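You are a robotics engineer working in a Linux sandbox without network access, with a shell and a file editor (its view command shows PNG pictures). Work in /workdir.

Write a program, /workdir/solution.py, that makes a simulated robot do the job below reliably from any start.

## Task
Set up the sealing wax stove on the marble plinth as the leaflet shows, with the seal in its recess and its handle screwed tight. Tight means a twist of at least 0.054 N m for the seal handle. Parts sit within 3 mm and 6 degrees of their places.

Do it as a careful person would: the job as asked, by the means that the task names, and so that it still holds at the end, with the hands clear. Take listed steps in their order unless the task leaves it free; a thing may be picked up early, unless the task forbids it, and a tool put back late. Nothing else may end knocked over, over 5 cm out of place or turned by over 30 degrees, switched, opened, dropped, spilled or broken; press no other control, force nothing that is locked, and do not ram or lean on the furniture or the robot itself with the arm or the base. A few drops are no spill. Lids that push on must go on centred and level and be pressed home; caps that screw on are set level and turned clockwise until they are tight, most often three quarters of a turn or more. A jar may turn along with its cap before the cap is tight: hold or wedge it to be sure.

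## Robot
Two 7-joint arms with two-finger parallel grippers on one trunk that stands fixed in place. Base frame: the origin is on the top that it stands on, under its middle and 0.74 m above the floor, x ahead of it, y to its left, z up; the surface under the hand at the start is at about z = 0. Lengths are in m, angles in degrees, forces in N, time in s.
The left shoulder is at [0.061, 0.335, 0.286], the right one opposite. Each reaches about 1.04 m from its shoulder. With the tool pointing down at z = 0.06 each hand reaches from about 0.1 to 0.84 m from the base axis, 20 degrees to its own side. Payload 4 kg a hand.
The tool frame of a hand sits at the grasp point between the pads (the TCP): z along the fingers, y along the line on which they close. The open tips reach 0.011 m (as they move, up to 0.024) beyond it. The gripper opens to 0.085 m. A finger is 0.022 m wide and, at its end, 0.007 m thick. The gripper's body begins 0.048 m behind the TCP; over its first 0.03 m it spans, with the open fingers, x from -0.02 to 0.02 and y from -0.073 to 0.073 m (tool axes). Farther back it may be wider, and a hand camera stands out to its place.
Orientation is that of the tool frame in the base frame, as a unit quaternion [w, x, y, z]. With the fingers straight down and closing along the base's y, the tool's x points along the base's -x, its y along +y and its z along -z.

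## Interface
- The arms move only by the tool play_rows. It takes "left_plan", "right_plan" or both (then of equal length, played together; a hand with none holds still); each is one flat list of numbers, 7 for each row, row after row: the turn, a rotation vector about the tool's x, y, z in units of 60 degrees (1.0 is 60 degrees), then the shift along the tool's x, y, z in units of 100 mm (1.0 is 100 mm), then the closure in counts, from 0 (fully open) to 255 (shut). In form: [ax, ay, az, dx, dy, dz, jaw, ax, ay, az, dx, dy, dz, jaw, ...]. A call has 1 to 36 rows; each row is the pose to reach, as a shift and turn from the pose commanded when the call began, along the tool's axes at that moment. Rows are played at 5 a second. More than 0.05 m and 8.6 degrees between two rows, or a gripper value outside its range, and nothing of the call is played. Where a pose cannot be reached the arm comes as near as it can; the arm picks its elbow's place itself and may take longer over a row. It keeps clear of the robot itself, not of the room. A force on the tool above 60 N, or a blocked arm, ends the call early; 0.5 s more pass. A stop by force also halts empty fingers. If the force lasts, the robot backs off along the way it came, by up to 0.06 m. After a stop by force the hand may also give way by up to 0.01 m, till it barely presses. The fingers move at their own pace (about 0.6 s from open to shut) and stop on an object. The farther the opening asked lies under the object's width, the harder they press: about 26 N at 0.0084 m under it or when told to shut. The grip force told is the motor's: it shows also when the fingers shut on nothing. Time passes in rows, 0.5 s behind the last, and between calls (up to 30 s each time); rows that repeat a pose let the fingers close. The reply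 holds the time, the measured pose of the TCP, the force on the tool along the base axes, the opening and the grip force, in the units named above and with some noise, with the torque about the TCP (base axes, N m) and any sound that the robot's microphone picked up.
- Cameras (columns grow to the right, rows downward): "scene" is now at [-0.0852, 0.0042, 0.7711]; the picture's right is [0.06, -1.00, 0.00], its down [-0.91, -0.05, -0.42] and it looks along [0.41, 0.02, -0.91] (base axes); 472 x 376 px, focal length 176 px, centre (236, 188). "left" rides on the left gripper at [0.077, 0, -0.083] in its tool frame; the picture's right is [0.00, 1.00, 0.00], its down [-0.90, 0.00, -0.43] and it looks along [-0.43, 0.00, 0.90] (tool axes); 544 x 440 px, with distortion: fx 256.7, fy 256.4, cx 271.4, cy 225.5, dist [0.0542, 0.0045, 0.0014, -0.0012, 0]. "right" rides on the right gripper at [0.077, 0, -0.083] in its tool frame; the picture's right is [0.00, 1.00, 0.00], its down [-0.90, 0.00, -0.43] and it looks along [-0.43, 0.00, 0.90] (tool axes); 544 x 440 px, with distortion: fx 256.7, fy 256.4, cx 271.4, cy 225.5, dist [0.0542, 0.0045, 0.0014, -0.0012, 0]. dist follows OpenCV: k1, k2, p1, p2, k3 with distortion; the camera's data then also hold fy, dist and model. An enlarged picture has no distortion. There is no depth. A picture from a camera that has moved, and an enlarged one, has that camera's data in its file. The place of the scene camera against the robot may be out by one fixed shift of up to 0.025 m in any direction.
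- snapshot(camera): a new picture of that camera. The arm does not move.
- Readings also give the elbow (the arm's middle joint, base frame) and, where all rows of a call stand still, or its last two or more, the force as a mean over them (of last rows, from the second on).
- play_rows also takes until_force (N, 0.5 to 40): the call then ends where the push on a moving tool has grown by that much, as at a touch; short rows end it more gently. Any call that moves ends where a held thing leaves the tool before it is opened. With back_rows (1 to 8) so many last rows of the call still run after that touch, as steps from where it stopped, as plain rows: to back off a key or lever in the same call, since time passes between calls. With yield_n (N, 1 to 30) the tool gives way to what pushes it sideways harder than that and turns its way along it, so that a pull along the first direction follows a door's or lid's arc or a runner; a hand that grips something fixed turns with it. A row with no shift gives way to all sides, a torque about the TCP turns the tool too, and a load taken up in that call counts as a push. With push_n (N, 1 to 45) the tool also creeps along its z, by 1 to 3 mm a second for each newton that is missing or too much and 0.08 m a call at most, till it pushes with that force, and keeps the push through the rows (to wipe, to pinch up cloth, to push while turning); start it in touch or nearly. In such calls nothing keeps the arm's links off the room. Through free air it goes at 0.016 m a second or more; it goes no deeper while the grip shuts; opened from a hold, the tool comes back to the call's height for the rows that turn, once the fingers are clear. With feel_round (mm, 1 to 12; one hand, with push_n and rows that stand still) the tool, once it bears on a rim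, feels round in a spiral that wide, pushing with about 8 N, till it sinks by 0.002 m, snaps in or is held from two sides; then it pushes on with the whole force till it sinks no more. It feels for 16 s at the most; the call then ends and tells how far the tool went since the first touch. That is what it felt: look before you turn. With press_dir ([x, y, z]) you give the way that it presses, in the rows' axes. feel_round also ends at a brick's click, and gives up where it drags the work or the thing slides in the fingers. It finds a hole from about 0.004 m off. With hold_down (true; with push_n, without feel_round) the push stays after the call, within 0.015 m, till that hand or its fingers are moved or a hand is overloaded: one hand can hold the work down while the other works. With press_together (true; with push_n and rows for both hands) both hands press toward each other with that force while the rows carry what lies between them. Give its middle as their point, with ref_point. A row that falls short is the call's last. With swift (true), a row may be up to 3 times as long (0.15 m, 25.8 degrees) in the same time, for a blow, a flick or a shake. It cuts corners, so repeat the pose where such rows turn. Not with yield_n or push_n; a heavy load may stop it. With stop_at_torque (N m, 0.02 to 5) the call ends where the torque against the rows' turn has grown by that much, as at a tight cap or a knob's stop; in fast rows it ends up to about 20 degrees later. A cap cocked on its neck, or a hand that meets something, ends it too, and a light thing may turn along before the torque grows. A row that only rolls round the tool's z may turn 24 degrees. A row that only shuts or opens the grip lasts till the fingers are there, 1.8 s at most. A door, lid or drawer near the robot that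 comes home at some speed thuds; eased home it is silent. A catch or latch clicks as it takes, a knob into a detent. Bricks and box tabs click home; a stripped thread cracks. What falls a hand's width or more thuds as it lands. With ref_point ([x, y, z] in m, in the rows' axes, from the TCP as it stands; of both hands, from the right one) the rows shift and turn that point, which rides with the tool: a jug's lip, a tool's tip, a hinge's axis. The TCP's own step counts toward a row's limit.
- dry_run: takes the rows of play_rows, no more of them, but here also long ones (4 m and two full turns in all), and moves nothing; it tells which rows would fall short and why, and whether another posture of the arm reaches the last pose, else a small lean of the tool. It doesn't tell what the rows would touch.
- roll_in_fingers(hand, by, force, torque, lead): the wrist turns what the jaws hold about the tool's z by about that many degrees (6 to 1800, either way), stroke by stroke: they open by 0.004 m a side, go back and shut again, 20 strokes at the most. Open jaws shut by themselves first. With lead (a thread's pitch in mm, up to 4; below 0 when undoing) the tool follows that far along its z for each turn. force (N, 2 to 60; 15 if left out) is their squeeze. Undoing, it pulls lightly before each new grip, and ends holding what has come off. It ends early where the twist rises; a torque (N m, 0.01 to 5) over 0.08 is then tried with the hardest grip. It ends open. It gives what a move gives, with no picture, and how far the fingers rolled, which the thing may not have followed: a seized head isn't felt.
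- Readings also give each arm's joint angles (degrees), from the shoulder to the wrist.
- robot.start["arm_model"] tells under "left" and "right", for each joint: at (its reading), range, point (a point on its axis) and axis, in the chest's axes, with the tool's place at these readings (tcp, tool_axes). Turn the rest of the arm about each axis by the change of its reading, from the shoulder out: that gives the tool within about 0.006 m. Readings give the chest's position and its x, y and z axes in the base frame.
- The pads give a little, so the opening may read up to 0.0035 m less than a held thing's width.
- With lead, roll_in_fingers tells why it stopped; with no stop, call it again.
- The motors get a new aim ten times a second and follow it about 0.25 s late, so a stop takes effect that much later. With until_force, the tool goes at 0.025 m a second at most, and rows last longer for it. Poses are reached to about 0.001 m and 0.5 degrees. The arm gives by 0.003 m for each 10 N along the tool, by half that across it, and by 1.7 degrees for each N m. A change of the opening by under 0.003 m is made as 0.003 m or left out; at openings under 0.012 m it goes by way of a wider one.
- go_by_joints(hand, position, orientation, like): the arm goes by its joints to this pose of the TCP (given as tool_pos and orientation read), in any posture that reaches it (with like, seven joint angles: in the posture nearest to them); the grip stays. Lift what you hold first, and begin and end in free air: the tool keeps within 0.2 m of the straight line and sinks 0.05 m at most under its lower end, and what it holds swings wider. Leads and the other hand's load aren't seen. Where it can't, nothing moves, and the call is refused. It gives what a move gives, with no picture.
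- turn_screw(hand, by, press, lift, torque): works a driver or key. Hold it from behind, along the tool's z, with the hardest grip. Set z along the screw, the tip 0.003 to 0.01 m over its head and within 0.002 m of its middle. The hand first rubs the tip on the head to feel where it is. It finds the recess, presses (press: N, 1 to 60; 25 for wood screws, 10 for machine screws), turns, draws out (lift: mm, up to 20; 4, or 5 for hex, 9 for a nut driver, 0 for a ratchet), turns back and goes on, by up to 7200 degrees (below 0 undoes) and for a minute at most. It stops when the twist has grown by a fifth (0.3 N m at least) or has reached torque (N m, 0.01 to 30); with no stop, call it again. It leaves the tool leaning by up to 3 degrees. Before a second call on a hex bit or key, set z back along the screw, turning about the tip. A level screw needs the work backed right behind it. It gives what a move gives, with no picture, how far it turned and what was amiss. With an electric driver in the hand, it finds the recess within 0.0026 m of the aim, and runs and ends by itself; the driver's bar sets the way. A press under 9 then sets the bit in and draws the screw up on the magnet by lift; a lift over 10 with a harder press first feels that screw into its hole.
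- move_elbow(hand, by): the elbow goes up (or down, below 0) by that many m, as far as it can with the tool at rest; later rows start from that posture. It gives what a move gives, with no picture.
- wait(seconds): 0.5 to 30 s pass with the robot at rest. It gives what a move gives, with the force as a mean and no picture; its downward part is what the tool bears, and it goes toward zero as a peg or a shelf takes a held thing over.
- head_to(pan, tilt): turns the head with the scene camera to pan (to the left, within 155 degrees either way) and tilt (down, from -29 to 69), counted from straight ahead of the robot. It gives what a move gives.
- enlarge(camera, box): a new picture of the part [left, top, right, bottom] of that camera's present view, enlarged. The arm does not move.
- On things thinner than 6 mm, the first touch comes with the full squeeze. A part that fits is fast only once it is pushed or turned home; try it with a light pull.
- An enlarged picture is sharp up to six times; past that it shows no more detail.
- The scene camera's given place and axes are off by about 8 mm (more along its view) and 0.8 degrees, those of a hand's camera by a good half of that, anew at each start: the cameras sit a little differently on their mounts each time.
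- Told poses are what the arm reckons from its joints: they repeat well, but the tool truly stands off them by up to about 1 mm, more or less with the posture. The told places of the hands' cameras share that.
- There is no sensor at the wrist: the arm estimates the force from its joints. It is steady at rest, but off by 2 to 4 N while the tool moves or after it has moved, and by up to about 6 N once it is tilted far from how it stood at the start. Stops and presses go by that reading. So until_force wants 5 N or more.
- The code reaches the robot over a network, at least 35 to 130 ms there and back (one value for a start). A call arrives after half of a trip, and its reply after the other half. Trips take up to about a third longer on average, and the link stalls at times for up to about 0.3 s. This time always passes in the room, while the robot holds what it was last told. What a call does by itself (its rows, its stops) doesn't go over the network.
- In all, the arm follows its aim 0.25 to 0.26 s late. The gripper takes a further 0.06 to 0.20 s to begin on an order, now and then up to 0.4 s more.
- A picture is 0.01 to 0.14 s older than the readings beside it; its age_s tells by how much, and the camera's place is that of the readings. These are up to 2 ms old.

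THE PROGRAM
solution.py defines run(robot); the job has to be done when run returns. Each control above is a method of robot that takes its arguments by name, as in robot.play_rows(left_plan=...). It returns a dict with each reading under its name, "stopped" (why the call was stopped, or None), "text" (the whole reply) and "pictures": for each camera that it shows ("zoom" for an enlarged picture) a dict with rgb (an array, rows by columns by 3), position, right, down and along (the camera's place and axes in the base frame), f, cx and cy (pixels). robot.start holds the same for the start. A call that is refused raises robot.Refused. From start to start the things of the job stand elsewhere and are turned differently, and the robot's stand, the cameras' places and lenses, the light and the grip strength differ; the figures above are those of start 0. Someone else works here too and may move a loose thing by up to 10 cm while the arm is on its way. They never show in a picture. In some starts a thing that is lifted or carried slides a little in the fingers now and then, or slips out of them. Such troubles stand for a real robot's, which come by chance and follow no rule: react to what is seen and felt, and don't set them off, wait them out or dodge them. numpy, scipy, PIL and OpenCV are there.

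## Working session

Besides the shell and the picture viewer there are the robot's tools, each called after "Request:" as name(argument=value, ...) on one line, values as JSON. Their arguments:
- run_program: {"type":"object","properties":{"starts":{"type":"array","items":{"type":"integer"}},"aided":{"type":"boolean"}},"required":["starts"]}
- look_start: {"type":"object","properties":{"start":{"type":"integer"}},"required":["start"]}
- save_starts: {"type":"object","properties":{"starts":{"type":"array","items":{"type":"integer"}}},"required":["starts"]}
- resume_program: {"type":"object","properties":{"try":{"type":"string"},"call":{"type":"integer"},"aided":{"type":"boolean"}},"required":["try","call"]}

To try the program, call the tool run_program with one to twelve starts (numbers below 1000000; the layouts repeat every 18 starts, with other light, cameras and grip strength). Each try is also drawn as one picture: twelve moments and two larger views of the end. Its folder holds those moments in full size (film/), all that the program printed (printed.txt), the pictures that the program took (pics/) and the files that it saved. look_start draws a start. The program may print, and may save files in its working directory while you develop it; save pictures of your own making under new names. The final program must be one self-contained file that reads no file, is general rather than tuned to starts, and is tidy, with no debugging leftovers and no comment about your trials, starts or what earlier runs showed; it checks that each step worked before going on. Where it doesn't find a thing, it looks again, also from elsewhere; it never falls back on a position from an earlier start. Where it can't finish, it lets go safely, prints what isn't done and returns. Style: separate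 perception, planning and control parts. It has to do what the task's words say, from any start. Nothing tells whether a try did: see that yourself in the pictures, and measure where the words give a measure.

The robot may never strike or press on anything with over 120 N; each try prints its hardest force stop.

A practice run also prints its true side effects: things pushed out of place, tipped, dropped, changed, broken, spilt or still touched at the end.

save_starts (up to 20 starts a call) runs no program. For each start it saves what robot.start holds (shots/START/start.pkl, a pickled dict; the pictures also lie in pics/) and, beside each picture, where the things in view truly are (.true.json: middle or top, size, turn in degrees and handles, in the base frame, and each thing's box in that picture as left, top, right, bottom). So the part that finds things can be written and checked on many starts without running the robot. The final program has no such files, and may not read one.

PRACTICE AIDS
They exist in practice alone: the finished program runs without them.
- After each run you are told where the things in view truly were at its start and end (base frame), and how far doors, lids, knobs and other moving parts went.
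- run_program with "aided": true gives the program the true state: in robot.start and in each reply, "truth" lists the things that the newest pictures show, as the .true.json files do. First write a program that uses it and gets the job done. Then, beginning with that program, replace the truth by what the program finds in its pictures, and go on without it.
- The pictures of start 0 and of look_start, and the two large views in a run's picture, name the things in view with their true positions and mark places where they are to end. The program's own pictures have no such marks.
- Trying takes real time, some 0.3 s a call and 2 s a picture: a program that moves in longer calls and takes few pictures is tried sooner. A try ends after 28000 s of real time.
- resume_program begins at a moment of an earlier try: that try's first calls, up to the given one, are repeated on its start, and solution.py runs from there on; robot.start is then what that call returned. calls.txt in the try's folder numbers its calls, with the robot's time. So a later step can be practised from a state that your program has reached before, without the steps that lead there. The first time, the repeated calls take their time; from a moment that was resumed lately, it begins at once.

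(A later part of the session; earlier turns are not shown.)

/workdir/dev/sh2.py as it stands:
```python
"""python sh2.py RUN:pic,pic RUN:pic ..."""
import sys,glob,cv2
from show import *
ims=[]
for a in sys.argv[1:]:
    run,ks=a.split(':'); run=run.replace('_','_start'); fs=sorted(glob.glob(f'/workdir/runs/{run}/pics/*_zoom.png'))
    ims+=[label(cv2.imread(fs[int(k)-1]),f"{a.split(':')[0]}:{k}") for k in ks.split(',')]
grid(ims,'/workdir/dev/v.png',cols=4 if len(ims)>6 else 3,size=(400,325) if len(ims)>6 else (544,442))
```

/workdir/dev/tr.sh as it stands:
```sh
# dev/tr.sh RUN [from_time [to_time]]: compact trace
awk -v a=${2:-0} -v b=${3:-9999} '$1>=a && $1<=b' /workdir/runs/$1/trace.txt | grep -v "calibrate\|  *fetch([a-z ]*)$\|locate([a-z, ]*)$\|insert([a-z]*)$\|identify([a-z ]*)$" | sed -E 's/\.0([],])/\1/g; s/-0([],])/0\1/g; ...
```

```bash
cd /workdir && cat src/40_control.py src/50_job.py
```

```text
# ======================================================================================
# Control: moving the arms, holding things, and taking pictures
# ======================================================================================

WIDE_OPEN = 85  # mm
TOUCH = 8  # N
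WIDE_BOX, FINGER_BOX = [50, 0, 494, 359], [121, 196, 421, 439]


class Trouble(Exception):
    """A step has gone wrong, and may be tried again."""


class Balked(Trouble):
    """The robot wouldn't take a call, or the arm didn't get where it was sent."""


class Dropped(Trouble):
    """What a hand held is no longer in it."""


class Shifted(Trouble):
    """What a hand holds has slid so far that the fingers have it by another part."""


class Hopeless(Trouble):
    """Trying again won't help."""


class Arm:
    """One arm with its hand and camera. It shares the latest readings with the other arm."""

    def __init__(self, robot, side, readings):
        self.robot, self.side, self.readings = robot, side, readings
        self.chain = Chain(readings["arm_model"][side], readings["chest position"])
        self.camera = Camera(CAMERA_MOUNT)
        self.opening = WIDE_OPEN  # what the jaws are told, in mm
        self.load, self.grip = None, None
        self.at_rest = True

    def reading(self, name):
        return self.readings[f"{self.side}_{name}"]

    @property
    def pose(self):
        w, *vector = self.reading("orientation")
        return shift(self.reading("tool_pos")) @ turn(Rotation.from_quat([*vector, w]).as_rotvec(degrees=True))

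    @property
    def joints(self):
        return np.array(self.reading("joint angles"))

    @property
    def gap(self):
        return self.reading("finger_gap")

    def call(self, control, **arguments):
        try:
            reply = getattr(self.robot, control)(**arguments)
        except self.robot.Refused as refusal:
            raise Balked(f"{control} was refused: {refusal}") from refusal
        self.readings.update(reply)
        return reply

    def act(self, control, **arguments):
        """Makes a call that moves the arm, keeps track of its load, and tells why it was stopped, if it was."""
        stopped = self.call(control, **arguments)["stopped"]
        self.at_rest = False
        if self.load:
            self.load.pose = self.pose @ inverse(self.grip.pose)
            if not self.holds(self.grip.width):
                self.call("wait", seconds=1.0)
                if self.gap > 2 * MM:
                    self.grip = self.grip._replace(width=round(self.gap / MM))
                    raise Shifted("it has slid in the fingers")
                self.load = None
                raise Dropped("it has slipped out of the fingers")
        return stopped

    def holds(self, width):
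        return -4.5 < self.gap / MM - width < 2.5

    def rows(self, poses):
        """The poses as the plan of a call that begins now."""
        into, rows, turning = inverse(self.pose), [], np.zeros(3)
        for pose in poses:
            short = rotation_vector(into @ pose)
            turning = min((short, short - 360 * unit(short)), key=lambda way: length(way - turning))
            rows += [*turning / 60, *(into @ pose)[:3, 3] / 0.1, 255 * (1 - self.opening / 85.5)]
        return {f"{self.side}_plan": [float(value) for value in rows]}

    def follow(self, poses, **options):
        for first in range(0, len(poses), 36):
            if stopped := self.act("play_rows", **self.rows(poses[first:first + 36]), **options):
                return stopped
        return None

    def check_arrival(self, target, stopped):
        distance, angle = apart(self.pose, target)
        if stopped or distance > 6 * MM or angle > 4:
            raise Balked(f"the {self.side} hand fell short of its aim ({stopped})")

    def move_to(self, target):
        self.check_arrival(target, self.follow(line(self.pose, target)))

    def move_joints(self, joints):
        target = self.chain.stance(joints).tool
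        orientation = np.roll(Rotation.from_matrix(target[:3, :3]).as_quat(), 1)
        self.check_arrival(target, self.act("go_by_joints", hand=self.side, position=target[:3, 3].tolist(),
                                            orientation=orientation.tolist(), like=joints.tolist()))

    def creep(self, via, target, step, tolerance):
        """Goes by way of via to the target, but stops at a touch. Tells whether it came within tolerance."""
        poses = line(self.pose, via) + [via] + line(via, target, step)
        for _ in range(2):
            self.follow(poses, until_force=TOUCH)
            if apart(self.pose, target)[0] < tolerance:
                return True
            poses = line(self.pose, target, 2 * MM)
        return False

    def push(self, start, end):
        """Comes down to start, goes across to end, and back the same way. Tells whether nothing blocked it."""
        done = self.creep(start @ at(0, 0, -55), start, 10 * MM, 2 * MM)
        if done:
            done = not self.follow(line(start, end, 4 * MM), until_force=TOUCH)
            self.move_to(start)
        self.move_to(start @ STAND_OFF)
        return done

    def feel_way_in(self):
        """Feels round for the opening on whose rim the load bears, and pushes it down into it."""
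        down = [float(value) for value in -self.pose[2, :3]]
        self.act("play_rows", **self.rows([self.pose] * 3), push_n=11, feel_round=4, press_dir=down)

    def roll_till_tight(self, pitch, torque):
        """Screws what is between the fingers down its thread; tells whether the twist rose to the torque."""
        for _ in range(3):
            if stopped := self.act("roll_in_fingers", hand=self.side, by=1800, lead=pitch, force=15, torque=torque):
                return "twist" in stopped
        return False

    def set_jaws(self, opening):
        self.opening = opening
        self.act("play_rows", **self.rows([self.pose] * 2))
        self.at_rest = True

    def picture(self, box):
        if not self.at_rest:
            self.set_jaws(self.opening)
        return self.call("enlarge", camera=self.side, box=[float(value) for value in box])["pictures"]["zoom"]

    def view(self, box):
        picture = self.picture(box)
        return View(picture, self.camera, self.pose, self.gap)

    def look(self, point, radius):
        """An enlarged view of a ball about point; a wide one if that is out of sight."""
        return self.view(self.camera.box(self.pose, point, radius) or WIDE_BOX)


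class Arms:
    """Both arms in the scene. While one works, the other waits at its side of the table."""

    def __init__(self, robot, scene):
        readings = dict(robot.start)
        self.scene, self.by_side = scene, {side: Arm(robot, side, readings) for side in SHOULDERS}
        self.working = "right"

    def __iter__(self):
        return iter(self.by_side.values())

    def other(self, arm):
        return next(other for other in self if other is not arm)

    def free_sides(self):
        """The sides whose hands are empty, the one at work first."""
        return sorted((arm.side for arm in self if not arm.load), key=lambda side: side != self.working)

    def router(self, arm, opening):
        other = self.other(arm)
        things = obstacles(self.scene, arm.load) + [Thing(hand(round(other.gap / MM)), other.pose)]
        things += other.chain.links(other.joints)
        if arm.load:
            return Router(arm.chain, things, arm.grip.width, carry(inverse(arm.grip.pose), arm.load.shape.skin[::3]))
        return Router(arm.chain, things, min(arm.opening, opening))

    def travel(self, arm, target, opening=None, then=()):
        """Takes a hand to the target, if there is a clear way and the poses in then are in reach from there."""
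        opening = arm.opening if opening is None else opening
        router = self.router(arm, opening)
        for headroom in (0, 0.06):
            ends = end_postures(arm.chain, arm.side, arm.joints, target, then)
            way = next(filter(None, (router.route(arm.joints, end, headroom) for end in ends)), None)
            if way is None:
                break
            if opening < arm.opening:
                arm.set_jaws(opening)
            with suppress(Balked):
                for joints in way:
                    arm.move_joints(joints)
                arm.opening = opening
                return True
        return False

    def park(self, arm):
        target = parking(arm.side, arm.joints)
        if apart(arm.pose, target)[0] > 0.03 and not self.travel(arm, target):
            raise Trouble(f"the {arm.side} arm finds no way to its side")

    def take_turn(self, side):
        arm, self.working = self.by_side[side], side
        self.park(self.other(arm))
        return arm


# ======================================================================================
# The job: finding the parts, and setting them in their seats in the leaflet's order
# ======================================================================================

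THREAD_PITCH, TIGHT = 1.25, 0.15  # mm, N m
HOVER = 12 * MM  # how far a load clears its floor, or the rim of its seat
MOST_MISSES = 2  # of its seat, after which a part is set down and taken anew


class Watcher:
    """Keeps the scene true to what the hand cameras see."""

    def __init__(self, arms, scene):
        self.arms, self.scene = arms, scene
        self.plinth, self.seated = Thing(PLINTH, np.eye(4)), {}

    def survey(self, parts):
        """Looks over the table with both hands, and finds the board, the plinth and the parts."""
        wide = self.find_board()
        holders = [thing for thing in self.scene.things if thing.shape is HOLDER]
        for pillar, holder in zip([part for part in parts if part.shape is PILLAR], holders):
            self.scene.record(pillar, holder.pose @ at(0, 0, 2), [])
        order = [PILLAR, PLINTH, PLATE, TEA_LIGHT, SPOON, HANDLE, HEAD]
        things = sorted([self.plinth] + parts, key=lambda thing: order.index(thing.shape))
        for thing in [thing for thing in things if thing not in self.scene.things and not self.identify(thing, wide)]:
            thing.pose = self.scene.board.pose
            with suppress(Trouble):
                self.search(thing)

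    def find_board(self):
        """Calibrates the cameras and places the board; gives each arm's wide view."""
        pad_pictures = {arm: [arm.picture(FINGER_BOX)] for arm in self.arms}
        for offset in np.array([(0, 0, 0), (0.04, -0.05, 0), (0.04, 0.05, 0)]):
            wide = {}
            for arm in sorted(self.arms, key=lambda arm: abs(arm.pose[1, 3])):
                self.arms.travel(arm, vantage(TABLE_HALVES[arm.side] + offset, 0.43, lean=7))
            for arm in self.arms:
                picture = arm.picture(WIDE_BOX)
                pad_pictures[arm].append(arm.picture(FINGER_BOX))
                arm.camera = calibrate(pad_pictures[arm], board_blue(picture["rgb"]), arm.gap)
                wide[arm] = View(picture, arm.camera, arm.pose, arm.gap)
            if self.scene.find_board(list(wide.values())) > 0.28:
                return wide
        self.scene.board = None
        raise Trouble("the board isn't to be seen")

    def accept(self, thing, found, views):
        """Records a fit if the views bear it out, for which less will do where the thing was expected."""
        found = self.scene.right_way_round(thing.shape, found, views[-1])
        off, turned = thing.shape.misfit(thing.pose, found.pose)
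        expected = thing in self.scene.things and off + turned / 350 < 0.012
        others = self.scene.others(thing, *self.riders(thing))
        if not self.scene.is_real(thing.shape, found, views[-1], others, expected):
            return False
        self.scene.record(thing, found.pose, views)
        for part, place in self.seated.items():
            part.pose = self.plinth.pose @ place
        return True

    def riders(self, thing):
        return list(self.seated) if thing is self.plinth else []

    def identify(self, thing, wide):
        """Whether the thing is at one of the places that look like it in the arms' wide views."""
        shape, others, sightings = thing.shape, self.scene.others(thing, *self.riders(thing)), []
        for rough in self.scene.spot(shape, list(wide.values()), others)[:4]:
            middle = carry(rough, shape.middle)
            for arm in sorted(wide, key=lambda arm: length(arm.pose[:3, 3] - middle)):
                if box := arm.camera.box(arm.pose, middle, 1.25 * shape.radius + 15 * MM):
                    views = [arm.view(box)]
                    found = self.scene.recognise(shape, rough, views, others)
                    if found.support[0] > PLAIN and self.accept(thing, found, views):
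                        return True
                    sightings.append((found, views))
        return any(self.accept(thing, *sighting) for sighting in sorted(sightings, key=lambda s: -s[0].support[0]))

    def search(self, thing):
        """Looks for a thing that isn't where it was, from one lookout after another."""
        for side, tool in lookouts(self.arms.free_sides, thing.middle):
            arm = self.arms.take_turn(side)
            if self.arms.travel(arm, tool, WIDE_OPEN):
                arm.set_jaws(WIDE_OPEN)
                if self.identify(thing, {arm: arm.view(WIDE_BOX)}):
                    return
        raise Hopeless(f"the {thing.shape.name} isn't to be seen anywhere")

    def lose(self, thing):
        self.scene.things = self.scene.others(thing)

    def know(self, thing):
        if thing not in self.scene.things:
            self.search(thing)

    def locate(self, arm, part):
        """Places a part exactly, from close by."""
        views, others = [arm.look(part.middle, part.shape.radius + 25 * MM)], self.scene.others(part)
        if part in self.seated:
            self.sight_plinth(arm, views[0])
            return
        found = self.scene.settle(part.shape, part.pose, views, others)
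        if part.shape is HEAD or found.support[0] < PLAIN:
            if found.support[0] > 0.25 and length(carry(found.pose, part.shape.middle) - part.middle) < 7 * MM:
                views = part.views[-2:] + views
            unmoved = fit(part.shape, part.pose, views, (3, 3, 0.4, 0.5, 0.5, 3), 0, others)
            found = self.scene.recognise(part.shape, part.pose, views, others, unmoved)
        if found.support[-1] < 0.4 and self.identify(part, {arm: arm.view(WIDE_BOX)}):
            return
        if not self.accept(part, found, views):
            self.lose(part)
            raise Trouble("it is no longer where it was")

    def sight_plinth(self, arm, view):
        """Places the plinth exactly from a close view, unless the hand hides it there."""
        if view.edges(PLINTH, self.plinth.pose).weights.sum() < 25:
            return
        found = self.scene.settle(PLINTH, self.plinth.pose, [view], self.scene.others(self.plinth))
        if not self.accept(self.plinth, found, [view]):
            self.lose(self.plinth)
            self.identify(self.plinth, {arm: arm.view(WIDE_BOX)})
            raise Trouble("the plinth is no longer where it was")

    def sight_load(self, arm, view, just_taken=False):
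        """Finds how the load sits in the fingers."""
        arm.load.pose = fit_held(arm.load, arm.pose, view, self.scene.others(arm.load), just_taken)
        arm.grip = arm.grip._replace(pose=inverse(arm.load.pose) @ arm.pose)

    def observers(self, point, aslant=False):
        """Gives an arm that sees the point from close by, and then one from each other side in turn."""
        yield from [arm for arm in self.arms if length(arm.pose[:3, 3] - point) < 0.14 and not aslant]
        height, leans = (0.14, (25, 35)) if aslant else (0.19, (0, 15))
        for side, tool in vantages(self.arms.free_sides, point, point[2] + height, (90, -90, 0, 180), leans):
            arm = self.arms.take_turn(side)
            if self.arms.travel(arm, tool, WIDE_OPEN):
                yield arm

    def handle_height(self, handle):
        """How far the handle stands above its place on the stud, by a slanting look."""
        for arm in self.observers(handle.middle, aslant=True):
            view = arm.look(handle.middle, HANDLE.radius + 25 * MM)
            self.sight_plinth(arm, view)
            found = fit(HANDLE, handle.pose, [view], (0.3, 0.3, 5, 0.5, 0.5, 0.5), 5 * MM, self.scene.others(handle))
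            if found.support[0] > 0.3:
                return found.pose[2, 3] - handle.pose[2, 3]
        raise Trouble("it isn't to be seen on its stud")

    def is_seated(self, part):
        """Whether a part shows in its seat, at the first look or the second. If not, it counts as loose again."""
        views, others = [], self.scene.others(part)
        for arm in islice(self.observers(part.middle), 2):
            views.append(arm.look(part.middle, part.shape.radius + 35 * MM))
            self.sight_plinth(arm, views[-1])
            found = fit(part.shape, part.pose, views[-1:], (2, 2, 1, 4, 4, 4), 5 * MM, others)
            off, turned = part.shape.misfit(part.pose, self.scene.right_way_round(part.shape, found, views[-1]).pose)
            if found.support[0] > 0.3 and off < 2 * MM and turned < 4.5:
                return True
        del self.seated[part]
        if views:
            found = fit(part.shape, part.pose, views, (6, 6, 1.5, 12, 12, 12), 8 * MM, others)
            self.scene.record(part, found.pose, views)
        return False


class Builder:
    """Carries the steps out, checks each, and tries again where one has gone wrong."""

    def __init__(self, robot):
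        self.scene = Scene()
        self.arms = Arms(robot, self.scene)
        self.watcher = Watcher(self.arms, self.scene)
        self.plinth, self.seated = self.watcher.plinth, self.watcher.seated
        self.steps = {Thing(shape, np.eye(4)): place for shape, place in STEPS}
        self.bad_picks, self.bad_nudges, self.misses, self.fruitless, self.tight = [], [], 0, 0, False

    def build(self):
        """Works through the steps, and goes back to any that a last look finds undone."""
        self.watcher.survey(list(self.steps))
        for _ in range(3):
            for part, place in self.steps.items():
                if part not in self.seated:
                    self.install(part, place)
            if all(self.watcher.is_seated(part) for part in self.steps if part.shape in (SPOON, PLATE)):
                return

    def install(self, part, place):
        self.bad_picks, self.bad_nudges, self.misses, self.fruitless = [], [], 0, 0
        for _ in range(20):
            try:
                self.watcher.know(self.plinth)
                if part not in self.scene.things:
                    self.recover(part, place)
                elif part not in self.seated:
                    self.bring(part, place)
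                elif part.shape is HANDLE:
                    self.screw_in(self.fetch(part, place))
                if part in self.seated and self.is_done(part):
                    return
            except Hopeless:
                raise
            except Trouble as trouble:
                print(f"{part.shape.name}: {trouble}")
                if isinstance(trouble, Dropped):
                    self.watcher.lose(part)
                elif isinstance(trouble, Shifted):
                    self.misses = MOST_MISSES
        raise Hopeless(f"the {part.shape.name} won't go into its seat")

    def recover(self, part, place):
        """Finds a lost part again, which may have fallen right into its seat."""
        self.watcher.search(part)
        off, turned = part.shape.misfit(self.plinth.pose @ place, part.pose)
        if off < 5 * MM and turned < 5:
            self.seated[part], part.pose = place, self.plinth.pose @ place

    def is_done(self, part):
        if not self.watcher.is_seated(part):
            return False
        if part.shape is HANDLE:
            self.tight = self.tight and self.watcher.handle_height(part) < 2 * MM
            return self.tight
        return True

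    def bring(self, part, place):
        """One try at the seat. A part that is held badly for it, or keeps missing it, is set down instead."""
        arm = next((arm for arm in self.arms if arm.load), None)
        if not arm:
            arm = self.fetch(part, place)
            arm.move_to(raised(arm.pose, HANDLING[part.shape].depth * MM + HOVER))
        place = self.carry_to_seat(arm, place) if self.misses < MOST_MISSES else None
        if place is None:
            self.set_down(arm)
            return
        self.misses += 1
        if self.insert(arm, place):
            self.seated[part], part.pose = place, self.plinth.pose @ place
            if part.shape is HANDLE:
                self.screw_in(arm)
            else:
                self.let_go(arm, arm.grip.width)

    def plans(self, part, place):
        """Transfers of a lying part: to its seat, or else to where it can be taken anew."""
        def untried(transfer):
            return not any(side == transfer.side and effort(pick, part.pose @ transfer.grip.pose) < 0.05
                           for side, pick in self.bad_picks)

        def best(goals):
            return islice(filter(untried, transfers(self.scene, part, goals, joints)), 5)

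        joints = {arm.side: arm.joints for arm in self.arms}
        yield from best(seat_goals(part.shape, self.plinth.pose @ place))
        yield from best(staging_goals(self.scene, part))

    def fetch(self, part, place):
        """Goes to the part, looks at it from close by, and grips it. Gives the arm that has it."""
        looked_from = None
        for _ in range(5):
            for side, grip, _ in self.plans(part, place):
                arm, pick = self.arms.take_turn(side), part.pose @ grip.pose
                if looked_from == side and effort(arm.pose, pick @ STAND_OFF) < 0.06:
                    self.pick(arm, part, grip)
                    return arm
                if self.arms.travel(arm, pick @ STAND_OFF, grip.width + FINGER_PLAY, then=[pick]):
                    self.watcher.locate(arm, part)
                    looked_from = side
                    break
                self.bad_picks.append((side, pick))
            else:
                break
        if part not in self.seated:
            self.nudge(part)
            self.watcher.lose(part)
        self.bad_picks, self.fruitless = [], self.fruitless + 1
        raise (Trouble if self.fruitless < 5 else Hopeless)(f"no hand can get at the {part.shape.name}")

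    def nudge(self, part):
        """Pushes a part away from what hems it in, if there is a way that hasn't been blocked before."""
        def untried(nudge):
            return all(effort(start, nudge.start) > 0.1 for start in self.bad_nudges)

        for side, start, end in islice(filter(untried, nudges(self.scene, part)), 8):
            arm = self.arms.take_turn(side)
            if self.arms.travel(arm, start @ STAND_OFF, 0, then=[start, end]):
                if not arm.push(start, end):
                    self.bad_nudges.append(start)
                    self.watcher.lose(self.plinth)
                return

    def pick(self, arm, part, grip):
        pick, arm.opening = part.pose @ grip.pose, grip.width + FINGER_PLAY
        arrived = arm.creep(pick @ at(0, 0, -55), pick, 10 * MM, 2 * MM)
        if arrived:
            arm.set_jaws(0)
        if not arrived or not arm.holds(grip.width):
            self.bad_picks.append((arm.side, pick))
            self.let_go(arm, grip.width)
            raise Trouble("the fingers didn't get hold of it")
        arm.load, arm.grip = part, grip._replace(pose=inverse(part.pose) @ arm.pose)
        self.watcher.sight_load(arm, arm.look(part.middle, part.shape.radius + 12 * MM), just_taken=True)

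    def let_go(self, arm, width):
        arm.load = None
        arm.set_jaws(width + FINGER_PLAY)
        arm.move_to(arm.pose @ STAND_OFF)

    def carry_to(self, arm, goals, height):
        """Carries the load to so high above the best of the goals that it can get to, and gives that one."""
        self.arms.take_turn(arm.side)
        for transfer in islice(transfers(self.scene, arm.load, goals, {arm.side: arm.joints}, arm.grip), 4):
            put = transfer.goal @ arm.grip.pose
            if self.arms.travel(arm, raised(put, height), then=[put]):
                return transfer.goal
        return None

    def carry_to_seat(self, arm, place):
        shape = arm.load.shape
        goal = self.carry_to(arm, seat_goals(shape, self.plinth.pose @ place), HANDLING[shape].depth * MM + HOVER)
        return None if goal is None else inverse(self.plinth.pose) @ goal

    def aim(self, arm, place):
        """The tool pose that seats the load, by a look at both it and the plinth."""
        part = arm.load
        between = (part.middle + carry(self.plinth.pose, place[:3, 3] * [1, 1, 0] + PLINTH_TOP * MM * Z)) / 2
        view = arm.look(between, max(55 * MM, part.shape.radius + 25 * MM))
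        self.watcher.sight_load(arm, view)
        self.watcher.sight_plinth(arm, view)
        return self.plinth.pose @ place @ arm.grip.pose

    def insert(self, arm, place):
        """Lowers the load into its seat from above it; tells whether it went in."""
        depth, press = HANDLING[arm.load.shape].depth * MM, HANDLING[arm.load.shape].press * MM
        put = self.aim(arm, place)
        if effort(raised(put, depth + HOVER), arm.pose) > 0.03 or lean_of(put) > HANDLING[arm.load.shape].lean + 3:
            raise Trouble("it or the plinth has shifted")
        if arm.creep(raised(put, depth + HOVER), raised(put, depth + 7 * MM), 10 * MM, 2 * MM):
            put = self.aim(arm, place)
            if arm.creep(raised(put, depth + 6 * MM), raised(put, -press), 2 * MM, press + depth / 2):
                return True
            if arm.pose[2, 3] - put[2, 3] < depth + 5 * MM:
                arm.feel_way_in()
            if arm.pose[2, 3] - put[2, 3] < depth / 2:
                return True
        arm.move_to(raised(put, depth + HOVER))
        return False

    def set_down(self, arm):
        """Sets the load down on the open board to take it anew, or where it is if there is no way there."""
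        part = arm.load
        goal = self.carry_to(arm, staging_goals(self.scene, part, arm.pose), HOVER)
        if goal is None:
            arm.follow(line(arm.pose, raised(arm.pose, -part.bottom), 3 * MM), until_force=TOUCH)
            self.bad_picks.append((arm.side, arm.pose))
        else:
            self.watcher.sight_load(arm, arm.look(part.middle, part.shape.radius + 12 * MM))
            put = goal @ arm.grip.pose
            if effort(raised(put, HOVER), arm.pose) > 0.04:
                raise Trouble("it has turned in the fingers")
            arm.creep(raised(put, HOVER), raised(put, -8 * MM), 2 * MM, 14 * MM)
            self.bad_picks = []
        self.let_go(arm, arm.grip.width)
        part.views, self.misses = [], 0
        self.watcher.locate(arm, part)

    def screw_in(self, arm):
        """Rolls the held handle down its stud until the twist rises."""
        handle, arm.load = arm.load, None
        self.tight = arm.roll_till_tight(THREAD_PITCH, TIGHT)
        self.seated[handle], handle.pose = SCREWED_HOME, self.plinth.pose @ SCREWED_HOME
        self.let_go(arm, arm.grip.width)

    def withdraw(self):
        """Lays down whatever is still held, and takes both hands clear."""
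        for arm in self.arms:
            with suppress(Trouble):
                if arm.load:
                    self.set_down(arm)
        for arm in self.arms:
            with suppress(Trouble):
                self.arms.park(arm)

    def undone(self):
        loose = [part.shape.name for part in self.steps if part not in self.seated]
        return [f"seating the {name}" for name in loose] + ([] if self.tight else ["tightening the seal handle"])


def run(robot):
    builder = Builder(robot)
    try:
        builder.build()
    except Trouble as trouble:
        print(f"Stopped: {trouble}")
    builder.withdraw()
    undone = builder.undone()
    print(f"Not done: {'; '.join(undone)}." if undone else "The stove is set up and the seal's handle is tight.")
```

```bash
cd /workdir && W=150 bash dev/tr.sh 035_start162 | tail -30; cat dev/b1.py; cat dev/b2.py; python dev/sh2.py 035_162:71,73
```

```text
 506.5 c244 p67 travel(left) ok [273,-253,111] lean10 j[72,46,-1,75,9,50,-23]
 507.5 c246 p68 accept(spoon) ok s[0.78] d[-0.7,0.2,-0.2] r[0.4,1.3,0.4]
 511.3 c247 p68 creep() ok left[-0.1,1.1,-0.3]
 512.7 c249 p69 sight_load(left) s[0.8,0.85] d[0.4,0.4,-0.3] r[0.3,0.2,0.1] gap12.0
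 528.5 c256 p69 STOP go_by_joints stopped (left hand): the held thing left the tool; the commanded pose is now the measured one
 528.5 c256 p69 POSTURE off [3,0,1,-1,-1,0,-12]
 530.1 c257 p69 travel(left) TROUBLE it has slipped out of the fingers
 530.1 c257 p69 search(spoon)
 539.8 c258 p69 travel(left) ok [430,-11,303] lean12 j[49,21,1,82,9,69,-50]
 541.4 c261 p71 accept(spoon) ok s[0.7] [373.1,-38.3,24.3]
 541.4 c261 p71 nudge(spoon)
 541.4 c261 p71 fetch(spoon) TROUBLE no hand can get at the spoon
 541.4 c261 p71 search(spoon)
 574.1 c262 p71 travel(left) ok [410,-38,303] lean12 j[52,22,1,80,10,70,-55]
 575.0 c265 p73 accept(spoon) ok s[0.67] [375,-37.5,30.5]
 575.0 c265 p73 nudge(spoon)
 575.0 c265 p73 fetch(spoon) TROUBLE no hand can get at the spoon
 575.0 c265 p73 search(spoon)
 607.5 c266 p73 travel(left) ok [412,-38,303] lean12 j[52,22,1,80,10,70,-54]
 608.4 c269 p75 accept(spoon) ok s[0.67] [374.7,-37.6,30.5]
 608.4 c269 p75 nudge(spoon)
 608.4 c269 p75 fetch(spoon) TROUBLE no hand can get at the spoon
 608.4 c269 p75 search(spoon)
 640.9 c270 p75 travel(left) ok [412,-38,303] lean12 j[52,22,1,80,10,70,-54]
 641.8 c273 p77 accept(spoon) ok s[0.67] [374.7,-37.5,30.5]
 641.8 c273 p77 nudge(spoon)
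 641.8 c273 p77 fetch(spoon) TROUBLE no hand can get at the spoon
 641.8 c273 p77 withdraw()
 679.2 c275 p77 travel(left) ok [300,580,220] lean0 j[-43,11,4,112,-1,58,17]
 679.2 c275 p77 END cpu 425
from at import *
sc,T,arms,V,P=state('032_start159',326)
pl=[t for t in T if t.shape is PLINTH][0]; th=[t for t in T if t.shape is PILLAR and t.pose[2,2]**2<0.1][0]
if th not in sc.things: sc.record(th,th.pose,[])
loc=inverse(pl.pose)@th.pose; print('local',carry(loc,PILLAR.middle)/MM,loc[:3,2],'bottom',th.bottom/MM)
G,C=grasps(th); O=obstacles(sc,th); rows=[]
for g,c in zip(G,C):
    p=th.pose@g.pose; fits=th.distance(hand_points(p,g.width+9)[0]).min()/MM; cr=crowding(O,p,g.width)
    if np.isfinite(cr): rows.append((c+cr,g.width,lean_of(p),fits,cr,[round(float(easiest(s,p,p@STAND_OFF).cost),1) for s in SHOULDERS]))
for r in sorted(rows)[:14]: print([round(float(x),1) for x in r[:5]],r[5])
Q={s:a['q'] for s,a in arms.items()}
for tr in islice(transfers(sc,th,staging_goals(sc,th),Q),6): print(tr.side,tr.grip.width,round(lean_of(th.pose@tr.grip.pose)))
from at import *
import t8
for call in (223,326):
    sc,T,arms,V,P=state('032_start159',call)
    pl=[t for t in T if t.shape is PLINTH][0]; th=[t for t in T if t.shape is PILLAR and t.pose[2,2]**2<0.1][0]
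    if th not in sc.things: sc.record(th,th.pose,[])
    Q={s:a['q'] for s,a in arms.items()}
    print(call,[(tr.side,tr.grip.width,round(lean_of(th.pose@tr.grip.pose))) for tr in islice(transfers(sc,th,staging_goals(sc,th),Q),4)])
t0=time.time()
for nu in islice(nudges(sc,th),3): print(nu.side,[carry(inverse(pl.pose)@p,tip_reach(0)*Z)/MM for p in nu[1:]],round(lean_of(nu.start)),round(time.time()-t0))
sc,T,arms,V,P=state('032_start161',319)
a=arms['right']; th=T[a['load']]; grip=Grip(*a['grip']); Q={s:a['q'] for s,a in arms.items()}; tool=raised(t8.CH['right'].stance(Q['right']).tool,0.021); Q['right']=t8.CH['right'].solve(tool,Q['right']); th.pose=tool@inverse(grip.pose)
for tr in islice(transfers(sc,th,staging_goals(sc,th,tool),{'right':Q['right']},grip),4):
    put=tr.goal@grip.pose; print((put[:3,3]/MM).round(),t8.go(sc,dict(Q),'right',raised(put,HOVER),grip.width,th,grip,then=[put]))
```

View /workdir/dev/v.png

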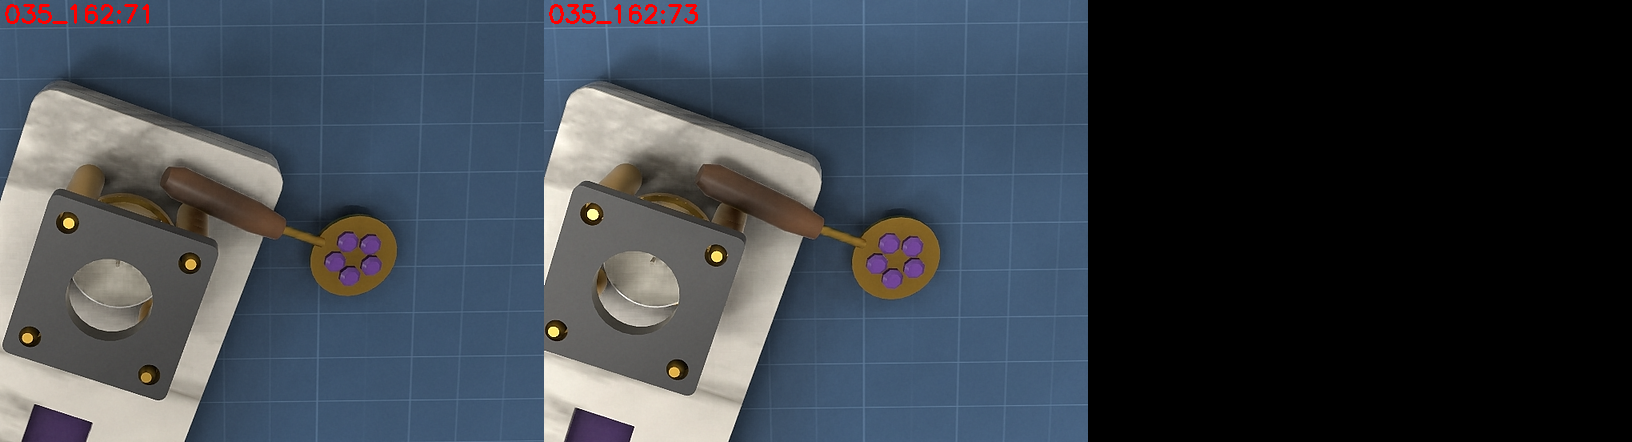

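```bash
cd /workdir && cat src/10_geometry.py; ls runs/035_start162 runs/035_start162/film
```

```text
"""Sets up the sealing wax stove as its leaflet shows.

The file has five parts: shapes, perception, planning, control and the job itself.
Lengths are in metres (shape tables in millimetres), angles in degrees, poses 4 x 4 matrices.
"""
from collections import namedtuple
from contextlib import suppress
from dataclasses import dataclass, field
from functools import cached_property, lru_cache
from itertools import islice, product

import cv2
import numpy as np
from scipy.spatial import ConvexHull
from scipy.spatial.transform import Rotation

MM = 1e-3
X, Y, Z = np.eye(3)


# ======================================================================================
# Shapes: poses, solids, and the things of the job
# ======================================================================================

def shift(offset):
    pose = np.eye(4)
    pose[:3, 3] = offset
    return pose


def at(x, y, z):
    return shift(np.array([x, y, z]) * MM)


def turn(axis, degrees=1.0):
    """The pose that turns about axis by degrees times the length of axis."""
    pose = np.eye(4)
    pose[:3, :3] = cv2.Rodrigues(np.radians(np.asarray(axis, float) * degrees))[0]
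    return pose


def turn_about(point, axis, degrees=1.0):
    return shift(point) @ turn(axis, degrees) @ shift(-np.asarray(point))


def inverse(pose):
    result = np.eye(4)
    result[:3, :3] = pose[:3, :3].T
    result[:3, 3] = -pose[:3, 3] @ pose[:3, :3]
    return result


def carry(pose, points):
    return points @ pose[:3, :3].T + pose[:3, 3]


def length(vectors):
    return np.sqrt(np.square(vectors).sum(-1))


def unit(vectors):
    return vectors / (length(vectors)[..., None] + 1e-12)


def angle_between(a, b):
    return np.degrees(np.arccos(np.clip((unit(a) * unit(b)).sum(-1), -1, 1)))


def rotation_vector(pose):
    return Rotation.from_matrix(pose[..., :3, :3]).as_rotvec(degrees=True)


def heading(vector):
    return np.degrees(np.arctan2(vector[..., 1], vector[..., 0]))


def wrap(degrees, period=360.0):
    return (degrees + period / 2) % period - period / 2


def aligning(a, b):
    """The axis and angle of the least turn that brings direction a onto direction b."""
    axis = np.cross(a, b)
    if length(axis) < 1e-9:
        axis = np.cross(a, X if abs(a[0]) < 0.9 else Y)
    return unit(axis), angle_between(a, b)


def spread(low, high, spacing):
    """The middles of equal cells, about spacing long, between low and high."""
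    count = max(1, round((high - low) / spacing))
    return low + (np.arange(count) + 0.5) * (high - low) / count


def span(low, high, spacing):
    """Equal steps, spacing long at most, from low to high."""
    return np.linspace(low, high, int(np.ceil((high - low) / spacing)) + 1)


class Solid:
    """A simple body within a shape. An edge point has a tangent and the normals of two faces."""

    def __init__(self, colour, frame):
        self.colour, self.frame, self.into = colour, frame, inverse(frame)

    def distance(self, points):
        return self.own_distance(carry(self.into, points))

    def edges(self, eye):
        points, *directions = self.own_edges(carry(self.into, eye))
        return [carry(self.frame, points)] + [d @ self.frame[:3, :3].T for d in directions]

    def surface(self, spacing):
        points = self.own_surface(spacing)
        return carry(self.frame, points)


def outside(a, b):
    """The distance from a corner's two faces, given the signed distance from each."""
    return np.where((a > 0) & (b > 0), np.hypot(a, b), np.maximum(a, b))


class Round(Solid):
    """A body turned about its z, from (z, radius) pairs."""

    def __init__(self, colour, profile, frame=np.eye(4)):
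        super().__init__(colour, frame)
        self.z, self.r = np.array(profile, float).T * MM

    def own_distance(self, p):
        radial = np.hypot(p[..., 0], p[..., 1]) - np.interp(p[..., 2], self.z, self.r)
        return outside(radial, np.maximum(self.z[0] - p[..., 2], p[..., 2] - self.z[-1]))

    def side(self, z, phi):
        """Points of the turned side, with the slope's direction and the normal at them."""
        k = np.clip(np.searchsorted(self.z, z) - 1, 0, len(self.z) - 2)
        slope = (np.diff(self.r) / np.diff(self.z))[k][:, None]
        out = np.stack([np.cos(phi), np.sin(phi), 0 * phi], 1)
        points = out * np.interp(z, self.z, self.r)[:, None] + np.outer(z, Z)
        return points, unit(out * slope + Z), unit(out - slope * Z)

    def ring(self, k):
        """The edge points round the profile's kth corner, and whether that is one of the two rims."""
        count = int(np.clip(self.r[k] / MM * 3, 10, 48))
        phi = spread(0, 2 * np.pi, 2 * np.pi / count)
        (points, _, below), (_, _, above) = (self.side(np.full(count, self.z[k] + d), phi) for d in (-1e-7, 1e-7))
        rim = np.full(count, k in (0, len(self.z) - 1))
        if rim[0]:
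            above = np.tile(Z if k else -Z, (count, 1))
        return points, unit(np.cross(Z, below)), below, above, rim

    @cached_property
    def rings(self):
        return [np.concatenate(column) for column in zip(*map(self.ring, range(len(self.z))))]

    def own_edges(self, eye):
        *rings, rim = self.rings
        facing = [((eye - rings[0]) * normals).sum(1) > 0 for normals in rings[2:]]
        rings = [column[rim | (facing[0] != facing[1])] for column in rings]
        z = spread(self.z[0], self.z[-1], 2 * MM)
        radius = np.interp(z, self.z, self.r)
        slope = (np.interp(z + 1e-6, self.z, self.r) - radius) / 1e-6
        cosine = (radius + slope * (eye[2] - z)) / (np.hypot(eye[0], eye[1]) + 1e-9)
        z, half = z[abs(cosine) < 0.9], np.arccos(cosine[abs(cosine) < 0.9])
        points, tangents, normals = self.side(np.r_[z, z], np.arctan2(eye[1], eye[0]) + np.r_[half, -half])
        lean = 0.01 * unit(eye - points)
        limbs = (points, tangents, normals + lean, normals - lean)
        return [np.vstack(pair) for pair in zip(rings, limbs)]

    def own_surface(self, spacing):
        rings = [(z, np.interp(z, self.z, self.r)) for z in np.union1d(self.z, span(*self.z[[0, -1]], spacing))]
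        rings += [(self.z[end], r) for end in (0, -1) for r in spread(0, self.r[end], spacing)]
        return np.array([(r * np.cos(phi), r * np.sin(phi), z) for z, r in rings
                         for phi in spread(0, 2 * np.pi, min(spacing / r, np.pi / 4))])


class Block(Solid):
    """A box about the origin of its frame, with the edges along its z rounded."""

    def __init__(self, colour, size, frame, rounding=0.0):
        super().__init__(colour, frame)
        self.half, self.rounding = np.array(size, float) * MM / 2, rounding * MM

    def own_distance(self, p):
        x, y = (abs(p[..., k]) - self.half[k] + self.rounding for k in (0, 1))
        return outside(outside(x, y) - self.rounding, abs(p[..., 2]) - self.half[2])

    @cached_property
    def creases(self):
        rows = []
        for along, a, b in ((X, Y, Z), (Y, X, Z), (Z, X, Y))[:2 if self.rounding else 3]:
            reach = self.half @ along - self.rounding
            for sa, sb, t in product((-1, 1), (-1, 1), spread(-reach, reach, max(2 * MM, reach / 12))):
                rows.append(((sa * a + sb * b) * self.half + t * along, along, sa * a, sb * b))
        return list(np.array(rows).transpose(1, 0, 2))

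    def own_edges(self, eye):
        return self.creases

    def own_surface(self, spacing):
        points = np.array(list(product(*(span(-half, half, spacing) for half in self.half))))
        points = points[(abs(points) > self.half - 1e-6).any(1)]
        core = np.clip(points[:, :2], self.rounding - self.half[:2], self.half[:2] - self.rounding)
        beyond = points[:, :2] - core
        points[:, :2] = core + unit(beyond) * np.minimum(length(beyond), self.rounding)[:, None]
        return points


@dataclass(eq=False)
class Shape:
    """Solids less holes.

    order: how often it repeats about its z (0: every turn looks alike).
    mark: the colours that give it away in a picture, with that patch's middle and radius.
    rests: the tilts about its y at which it lies on a level floor.
    leans: (tilt, spin about its z) pairs in which it may lean on a step.
    reversible: whether its two ends are alike.
    details: solids that show in pictures but are in nothing's way.
    """
    name: str
    solids: list
    holes: list = field(default_factory=list)
    order: int = 1
    mark: tuple = None
    rests: tuple = (0,)
    leans: tuple = ()
    reversible: bool = False
    details: list = field(default_factory=list)

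    def distance(self, points):
        result = np.min([solid.distance(points) for solid in self.solids], 0)
        for hole in self.holes:
            result = np.maximum(result, -hole.distance(points))
        return result

    @cached_property
    def skin(self):
        """Points all over the surface, closer together on the smaller solids."""
        sizes = [length(np.ptp(solid.surface(1.0), axis=0)) for solid in self.solids]
        return np.vstack([solid.surface(max(4 * MM, size / 12)) for solid, size in zip(self.solids, sizes)])

    @cached_property
    def corners(self):
        """The corners of the box round it."""
        return np.array(list(product(*zip(self.skin.min(0), self.skin.max(0)))))

    @cached_property
    def middle(self):
        return self.corners.mean(0)

    @cached_property
    def radius(self):
        return length(self.skin - self.middle).max()

    @cached_property
    def girth(self):
        return 2 * length(self.skin[:, :2]).max()

    @cached_property
    def end_for_end(self):
        return turn_about(self.middle, X, 180)

    def misfit(self, a, b):
        """How far two poses of the shape lie apart, and by what angle, taking those that look alike as one."""
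        change = inverse(a) @ b
        tilt = angle_between(change[:3, 2], Z)
        spin = abs(wrap(heading(change[:3, 0]), 360 / self.order)) if self.order else 0
        return length(carry(change, self.middle) - self.middle), max(spin, min(tilt, 180 - tilt * self.reversible))

    def nearest_rest(self, up):
        """Of the shape's own directions that point up when it rests, the nearest to up."""
        spins = range(0, 360, 360 // self.order) if self.order else [heading(up)]
        ups = [carry(turn(Z, spin) @ turn(Y, tilt), Z) for tilt, spin in product(self.rests, spins)]
        return max(ups, key=lambda rest: rest @ up)

    def edges(self, eye):
        """The edge points that show from eye: points, tangents, outward, colours, on the outline."""
        columns = []
        for solid in self.solids + self.holes + self.details:
            points, tangents, first, second = solid.edges(eye)
            hollow = solid in self.holes
            first = -first if hollow else first
            facing = [np.einsum("ij,ij->i", normal, eye - points) > 0 for normal in (first, second)]
            shown = facing[1] & (second[:, 2] ** 2 > 0.9) if hollow else facing[0] | facing[1]
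            outline = facing[0] != facing[1]
            for other in self.solids:
                if not hollow and other is not solid and other.colour == solid.colour:
                    outline[outline] = ~meets(other, points[outline], points[outline] - eye)
            colours = np.full(len(points), solid.colour)
            columns.append([c[shown] for c in (points, tangents, first + second, colours, outline)])
        columns = [np.concatenate(column) for column in zip(*columns)]
        shown = ~meets(self, columns[0], eye - columns[0])
        return [column[shown] for column in columns]


def meets(body, points, directions):
    """Which of the rays from the points run into the body."""
    return body.distance(points[:, None] + unit(directions)[:, None] * RAY_STEPS[:, None]).min(1) < -0.1 * MM


RAY_STEPS = np.r_[0.5, 1, 2, 3.5, np.arange(5, 30, 3), np.arange(32, 115, 6)] * MM
BLUE, WHITE, GREY, DARK, BRASS, WOOD, TAN, PURPLE, MIRROR = range(9)

# The plinth's own frame: x runs from the ring to the recess, z = 0 is its underside.
RING_X, RECESS_X, PLINTH_TOP = -35, 52, 24
CORNERS = [(-21, -21), (-21, 21), (21, 21), (21, -21)]
BOARD_TOP = 11 * MM

BOARD = Shape("board", [Block(BLUE, (280, 800, 11), at(0, 0, 5.5))])
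HOLDER = Shape("pillar holder", [Block(TAN, (30, 30, 12), at(0, 0, 6), 3)], [Round(TAN, [(2, 3.4), (12, 3.4)])])
STAND = Shape("plate stand", [Block(TAN, (36, 36, 12), at(0, 0, 6), 3)])
REST = Shape("spoon rest", [Block(TAN, (60, 60, 12), at(0, 0, 6), 3)], [Round(TAN, [(0, 14.4), (12, 14.4)])])
PEG = Shape("peg", [Round(TAN, [(0, 3.5), (13, 3.5)])])
# What is built onto the board, in the board's own frame.
FITTINGS = [(HOLDER, at(x, y, 11)) for x, y in product((-80, -10), (240, 300))]
FITTINGS += [(STAND, at(20, 160, 11)), (REST, at(30, -260, 11)), (PEG, at(-76, -248, 11))]

PLINTH = Shape(
    "plinth",
    [Block(GREY, (169.98, 99.98, 23.9), at(0, 0, 11.95), 8), Block(WHITE, (170, 100, 0.1), at(0, 0, 23.95), 8),
     Round(BRASS, [(24, 21.8), (29, 21.8)], at(RING_X, 0, 0)),
     Block(PURPLE, (24.9, 24.9, 0.1), at(RECESS_X, 0, 17.95))],
    [Round(BRASS, [(24, 19.6), (29, 19.6)], at(RING_X, 0, 0)),
     Block(WHITE, (24.9, 24.9, 6), at(RECESS_X, 0, 21))]
    + [Round(WHITE, [(14, 3.4), (24, 3.4)], at(RING_X + x, y, 0)) for x, y in CORNERS],
    mark=([WHITE], (0, 0, 24), 55))
TEA_LIGHT = Shape(
    "tea light",
    [Round(MIRROR, [(0.1, 18.1), (1, 19), (15.9, 18.99)]),
     Round(WHITE, [(15.9, 18), (16, 19)]), Round(WHITE, [(0, 18), (0.1, 17)])],
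    order=0, mark=([WHITE], (0, 0, 16), 19), rests=(0, 90, 180), leans=((10, 0), (20, 0)),
    details=[Block(GREY, (1.2, 1.2, 5), at(0, 0, 18.5))])
WICK = 17.5 * MM * Z
PILLAR = Shape(
    "pillar",
    [Round(BRASS, [(0, 2), (1.5, 3), (9, 3)]), Round(BRASS, [(9, 6), (57, 6)]),
     Round(BRASS, [(57, 3), (64.5, 3), (66, 2)])],
    order=0, mark=([BRASS], (0, 0, 33), 9), rests=(0, 90, 180), leans=((75, 0), (60, 0)), reversible=True)
PLATE = Shape(
    "plate", [Block(DARK, (58, 58, 8), at(0, 0, 4), 4)],
    [Round(DARK, [(0, 14.4), (8, 14.4)])] + [Round(DARK, [(0, 3.74), (8, 3.74)], at(x, y, 0)) for x, y in CORNERS],
    order=4, mark=([DARK], (0, 0, 8), 30), leans=((15, 0),))
SPOON = Shape(
    "spoon",
    [Round(BRASS, [(-9.1, 7.9), (-5.2, 12.2), (0, 13.6)]), Round(BRASS, [(0, 18), (2.1, 18)]),
     Round(BRASS, [(0, 1.9), (22.8, 1.9)], at(-16, 0, 2.3) @ turn(Y, -74.7)),
     Round(WOOD, [(37.7, 4.5), (50, 6.2), (82.8, 6.2), (88, 4)], at(0, 0, 8.7) @ turn(Y, -90))],
    mark=([PURPLE, BRASS], (0, 0, 3), 12), rests=(9, 191), leans=((0, 0), (17, 0), (40, 0), (60, 0), (78, 0), (-20, 0)))
HEAD = Shape(
    "seal head",
    [Block(BRASS, (24, 24, 14), at(0, 0, 7)), Round(BRASS, [(14, 8.3), (17, 8.3)]),
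     Round(BRASS, [(17, 4.15), (25.8, 4.15), (27, 3)])],
    order=4, mark=([BRASS], (0, 0, 9), 13), rests=(0, 90, 125, 180), leans=((20, 45), (35, 0), (65, 0)))
HANDLE = Shape(
    "seal handle",
    [Round(BRASS, [(0, 9.3), (13.9, 9.3)]),
     Round(WOOD, [(13.9, 8.5), (24, 6.2), (32, 8.7), (40, 11.2), (48, 14.1), (56, 14.45), (62, 14.45),
                  (66, 14.1), (70, 11.2), (75, 3.9)])],
    order=0, mark=([WOOD], (0, 0, 52), 15), rests=(0, 84), leans=((74, 0), (96, 0)))

# The leaflet's steps: each part with its seat in the plinth's frame.
STEPS = [(TEA_LIGHT, at(RING_X, 0, 24))] + [(PILLAR, at(RING_X + x, y, 15)) for x, y in CORNERS]
STEPS += [(PLATE, at(RING_X, 0, 72)), (SPOON, at(RING_X, 0, 80)),
          (HEAD, at(RECESS_X, 0, 18)), (HANDLE, at(RECESS_X, 0, 41))]
SCREWED_HOME = at(RECESS_X, 0, 36)


def tip_reach(gap):
    """How far the finger tips stand beyond the tool's point; they swing forward as they close."""
    return (11 + np.sqrt(57 ** 2 - (gap / MM / 2 - 5) ** 2) - np.sqrt(57 ** 2 - 37.5 ** 2)) * MM


def fingers(gap):
    half, tip = gap / MM / 2, tip_reach(gap) / MM
    return [solid for side in (-1, 1) for solid in (
        Block(DARK, (22, 39, 7.5), at(0, side * (half + 3.75), tip - 19.5) @ turn(X, 90), 4),
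        Block(DARK, (18, 9, 34), at(0, side * (half + 10), tip - 24)),
        Block(DARK, (36, 33 + 0.12 * half, 20), at(0, side * (0.94 * half + 16.5), tip - 51)))]


def pad(gap, side):
    """The end of a finger in detail: a dark skin on a lighter back, and the rounded corner next to the camera."""
    half, tip = gap / MM / 2, tip_reach(gap) / MM
    layers = [Block(DARK, (22, 37.5, thickness), at(0, side * (half + middle), tip - 18.75) @ turn(X, 90), 4)
              for middle, thickness in ((0.55, 1.1), (3.65, 5.1))]
    corner = Round(DARK, [(-2.8, 4), (2.8, 4)], at(7, side * (half + 3.1), tip - 4) @ turn(X, 90))
    return Shape("pad", layers + [corner])


PALM = [Block(DARK, (38, 146, 58), at(0, 0, -77)), Round(DARK, [(-190, 42), (-106, 38)]),
        Round(DARK, [(-330, 48), (-190, 46)]), Block(DARK, (26, 34, 38), at(-44, 0, -104)),
        Block(DARK, (66, 40, 44), at(68, 0, -104)), Block(DARK, (50, 90, 32), at(56, 0, -158))]


@lru_cache(maxsize=None)
def hand(gap_mm):
    """The hand with its camera and wrist in the tool frame, for an opening in whole millimetres."""
    return Shape("hand", fingers(gap_mm * MM) + PALM)


@dataclass(eq=False)
class Thing:
    """A shape at a pose. views are the pictures in which it has been seen there."""
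    shape: Shape
    pose: np.ndarray
    views: list = field(default_factory=list)

    @property
    def middle(self):
        return carry(self.pose, self.shape.middle)

    @property
    def bottom(self):
        return carry(self.pose, self.shape.skin)[:, 2].min()

    def distance(self, points):
        return self.shape.distance(carry(inverse(self.pose), points))
runs/035_start162:
calls.txt
film
film.png
log.pkl
pics
printed.txt
solution.py
trace.txt

runs/035_start162/film:
00_0s.png
01_33s.png
02_62s.png
03_96s.png
04_128s.png
05_158s.png
06_202s.png
07_257s.png
08_330s.png
09_441s.png
10_574s.png
11_679s.png
```

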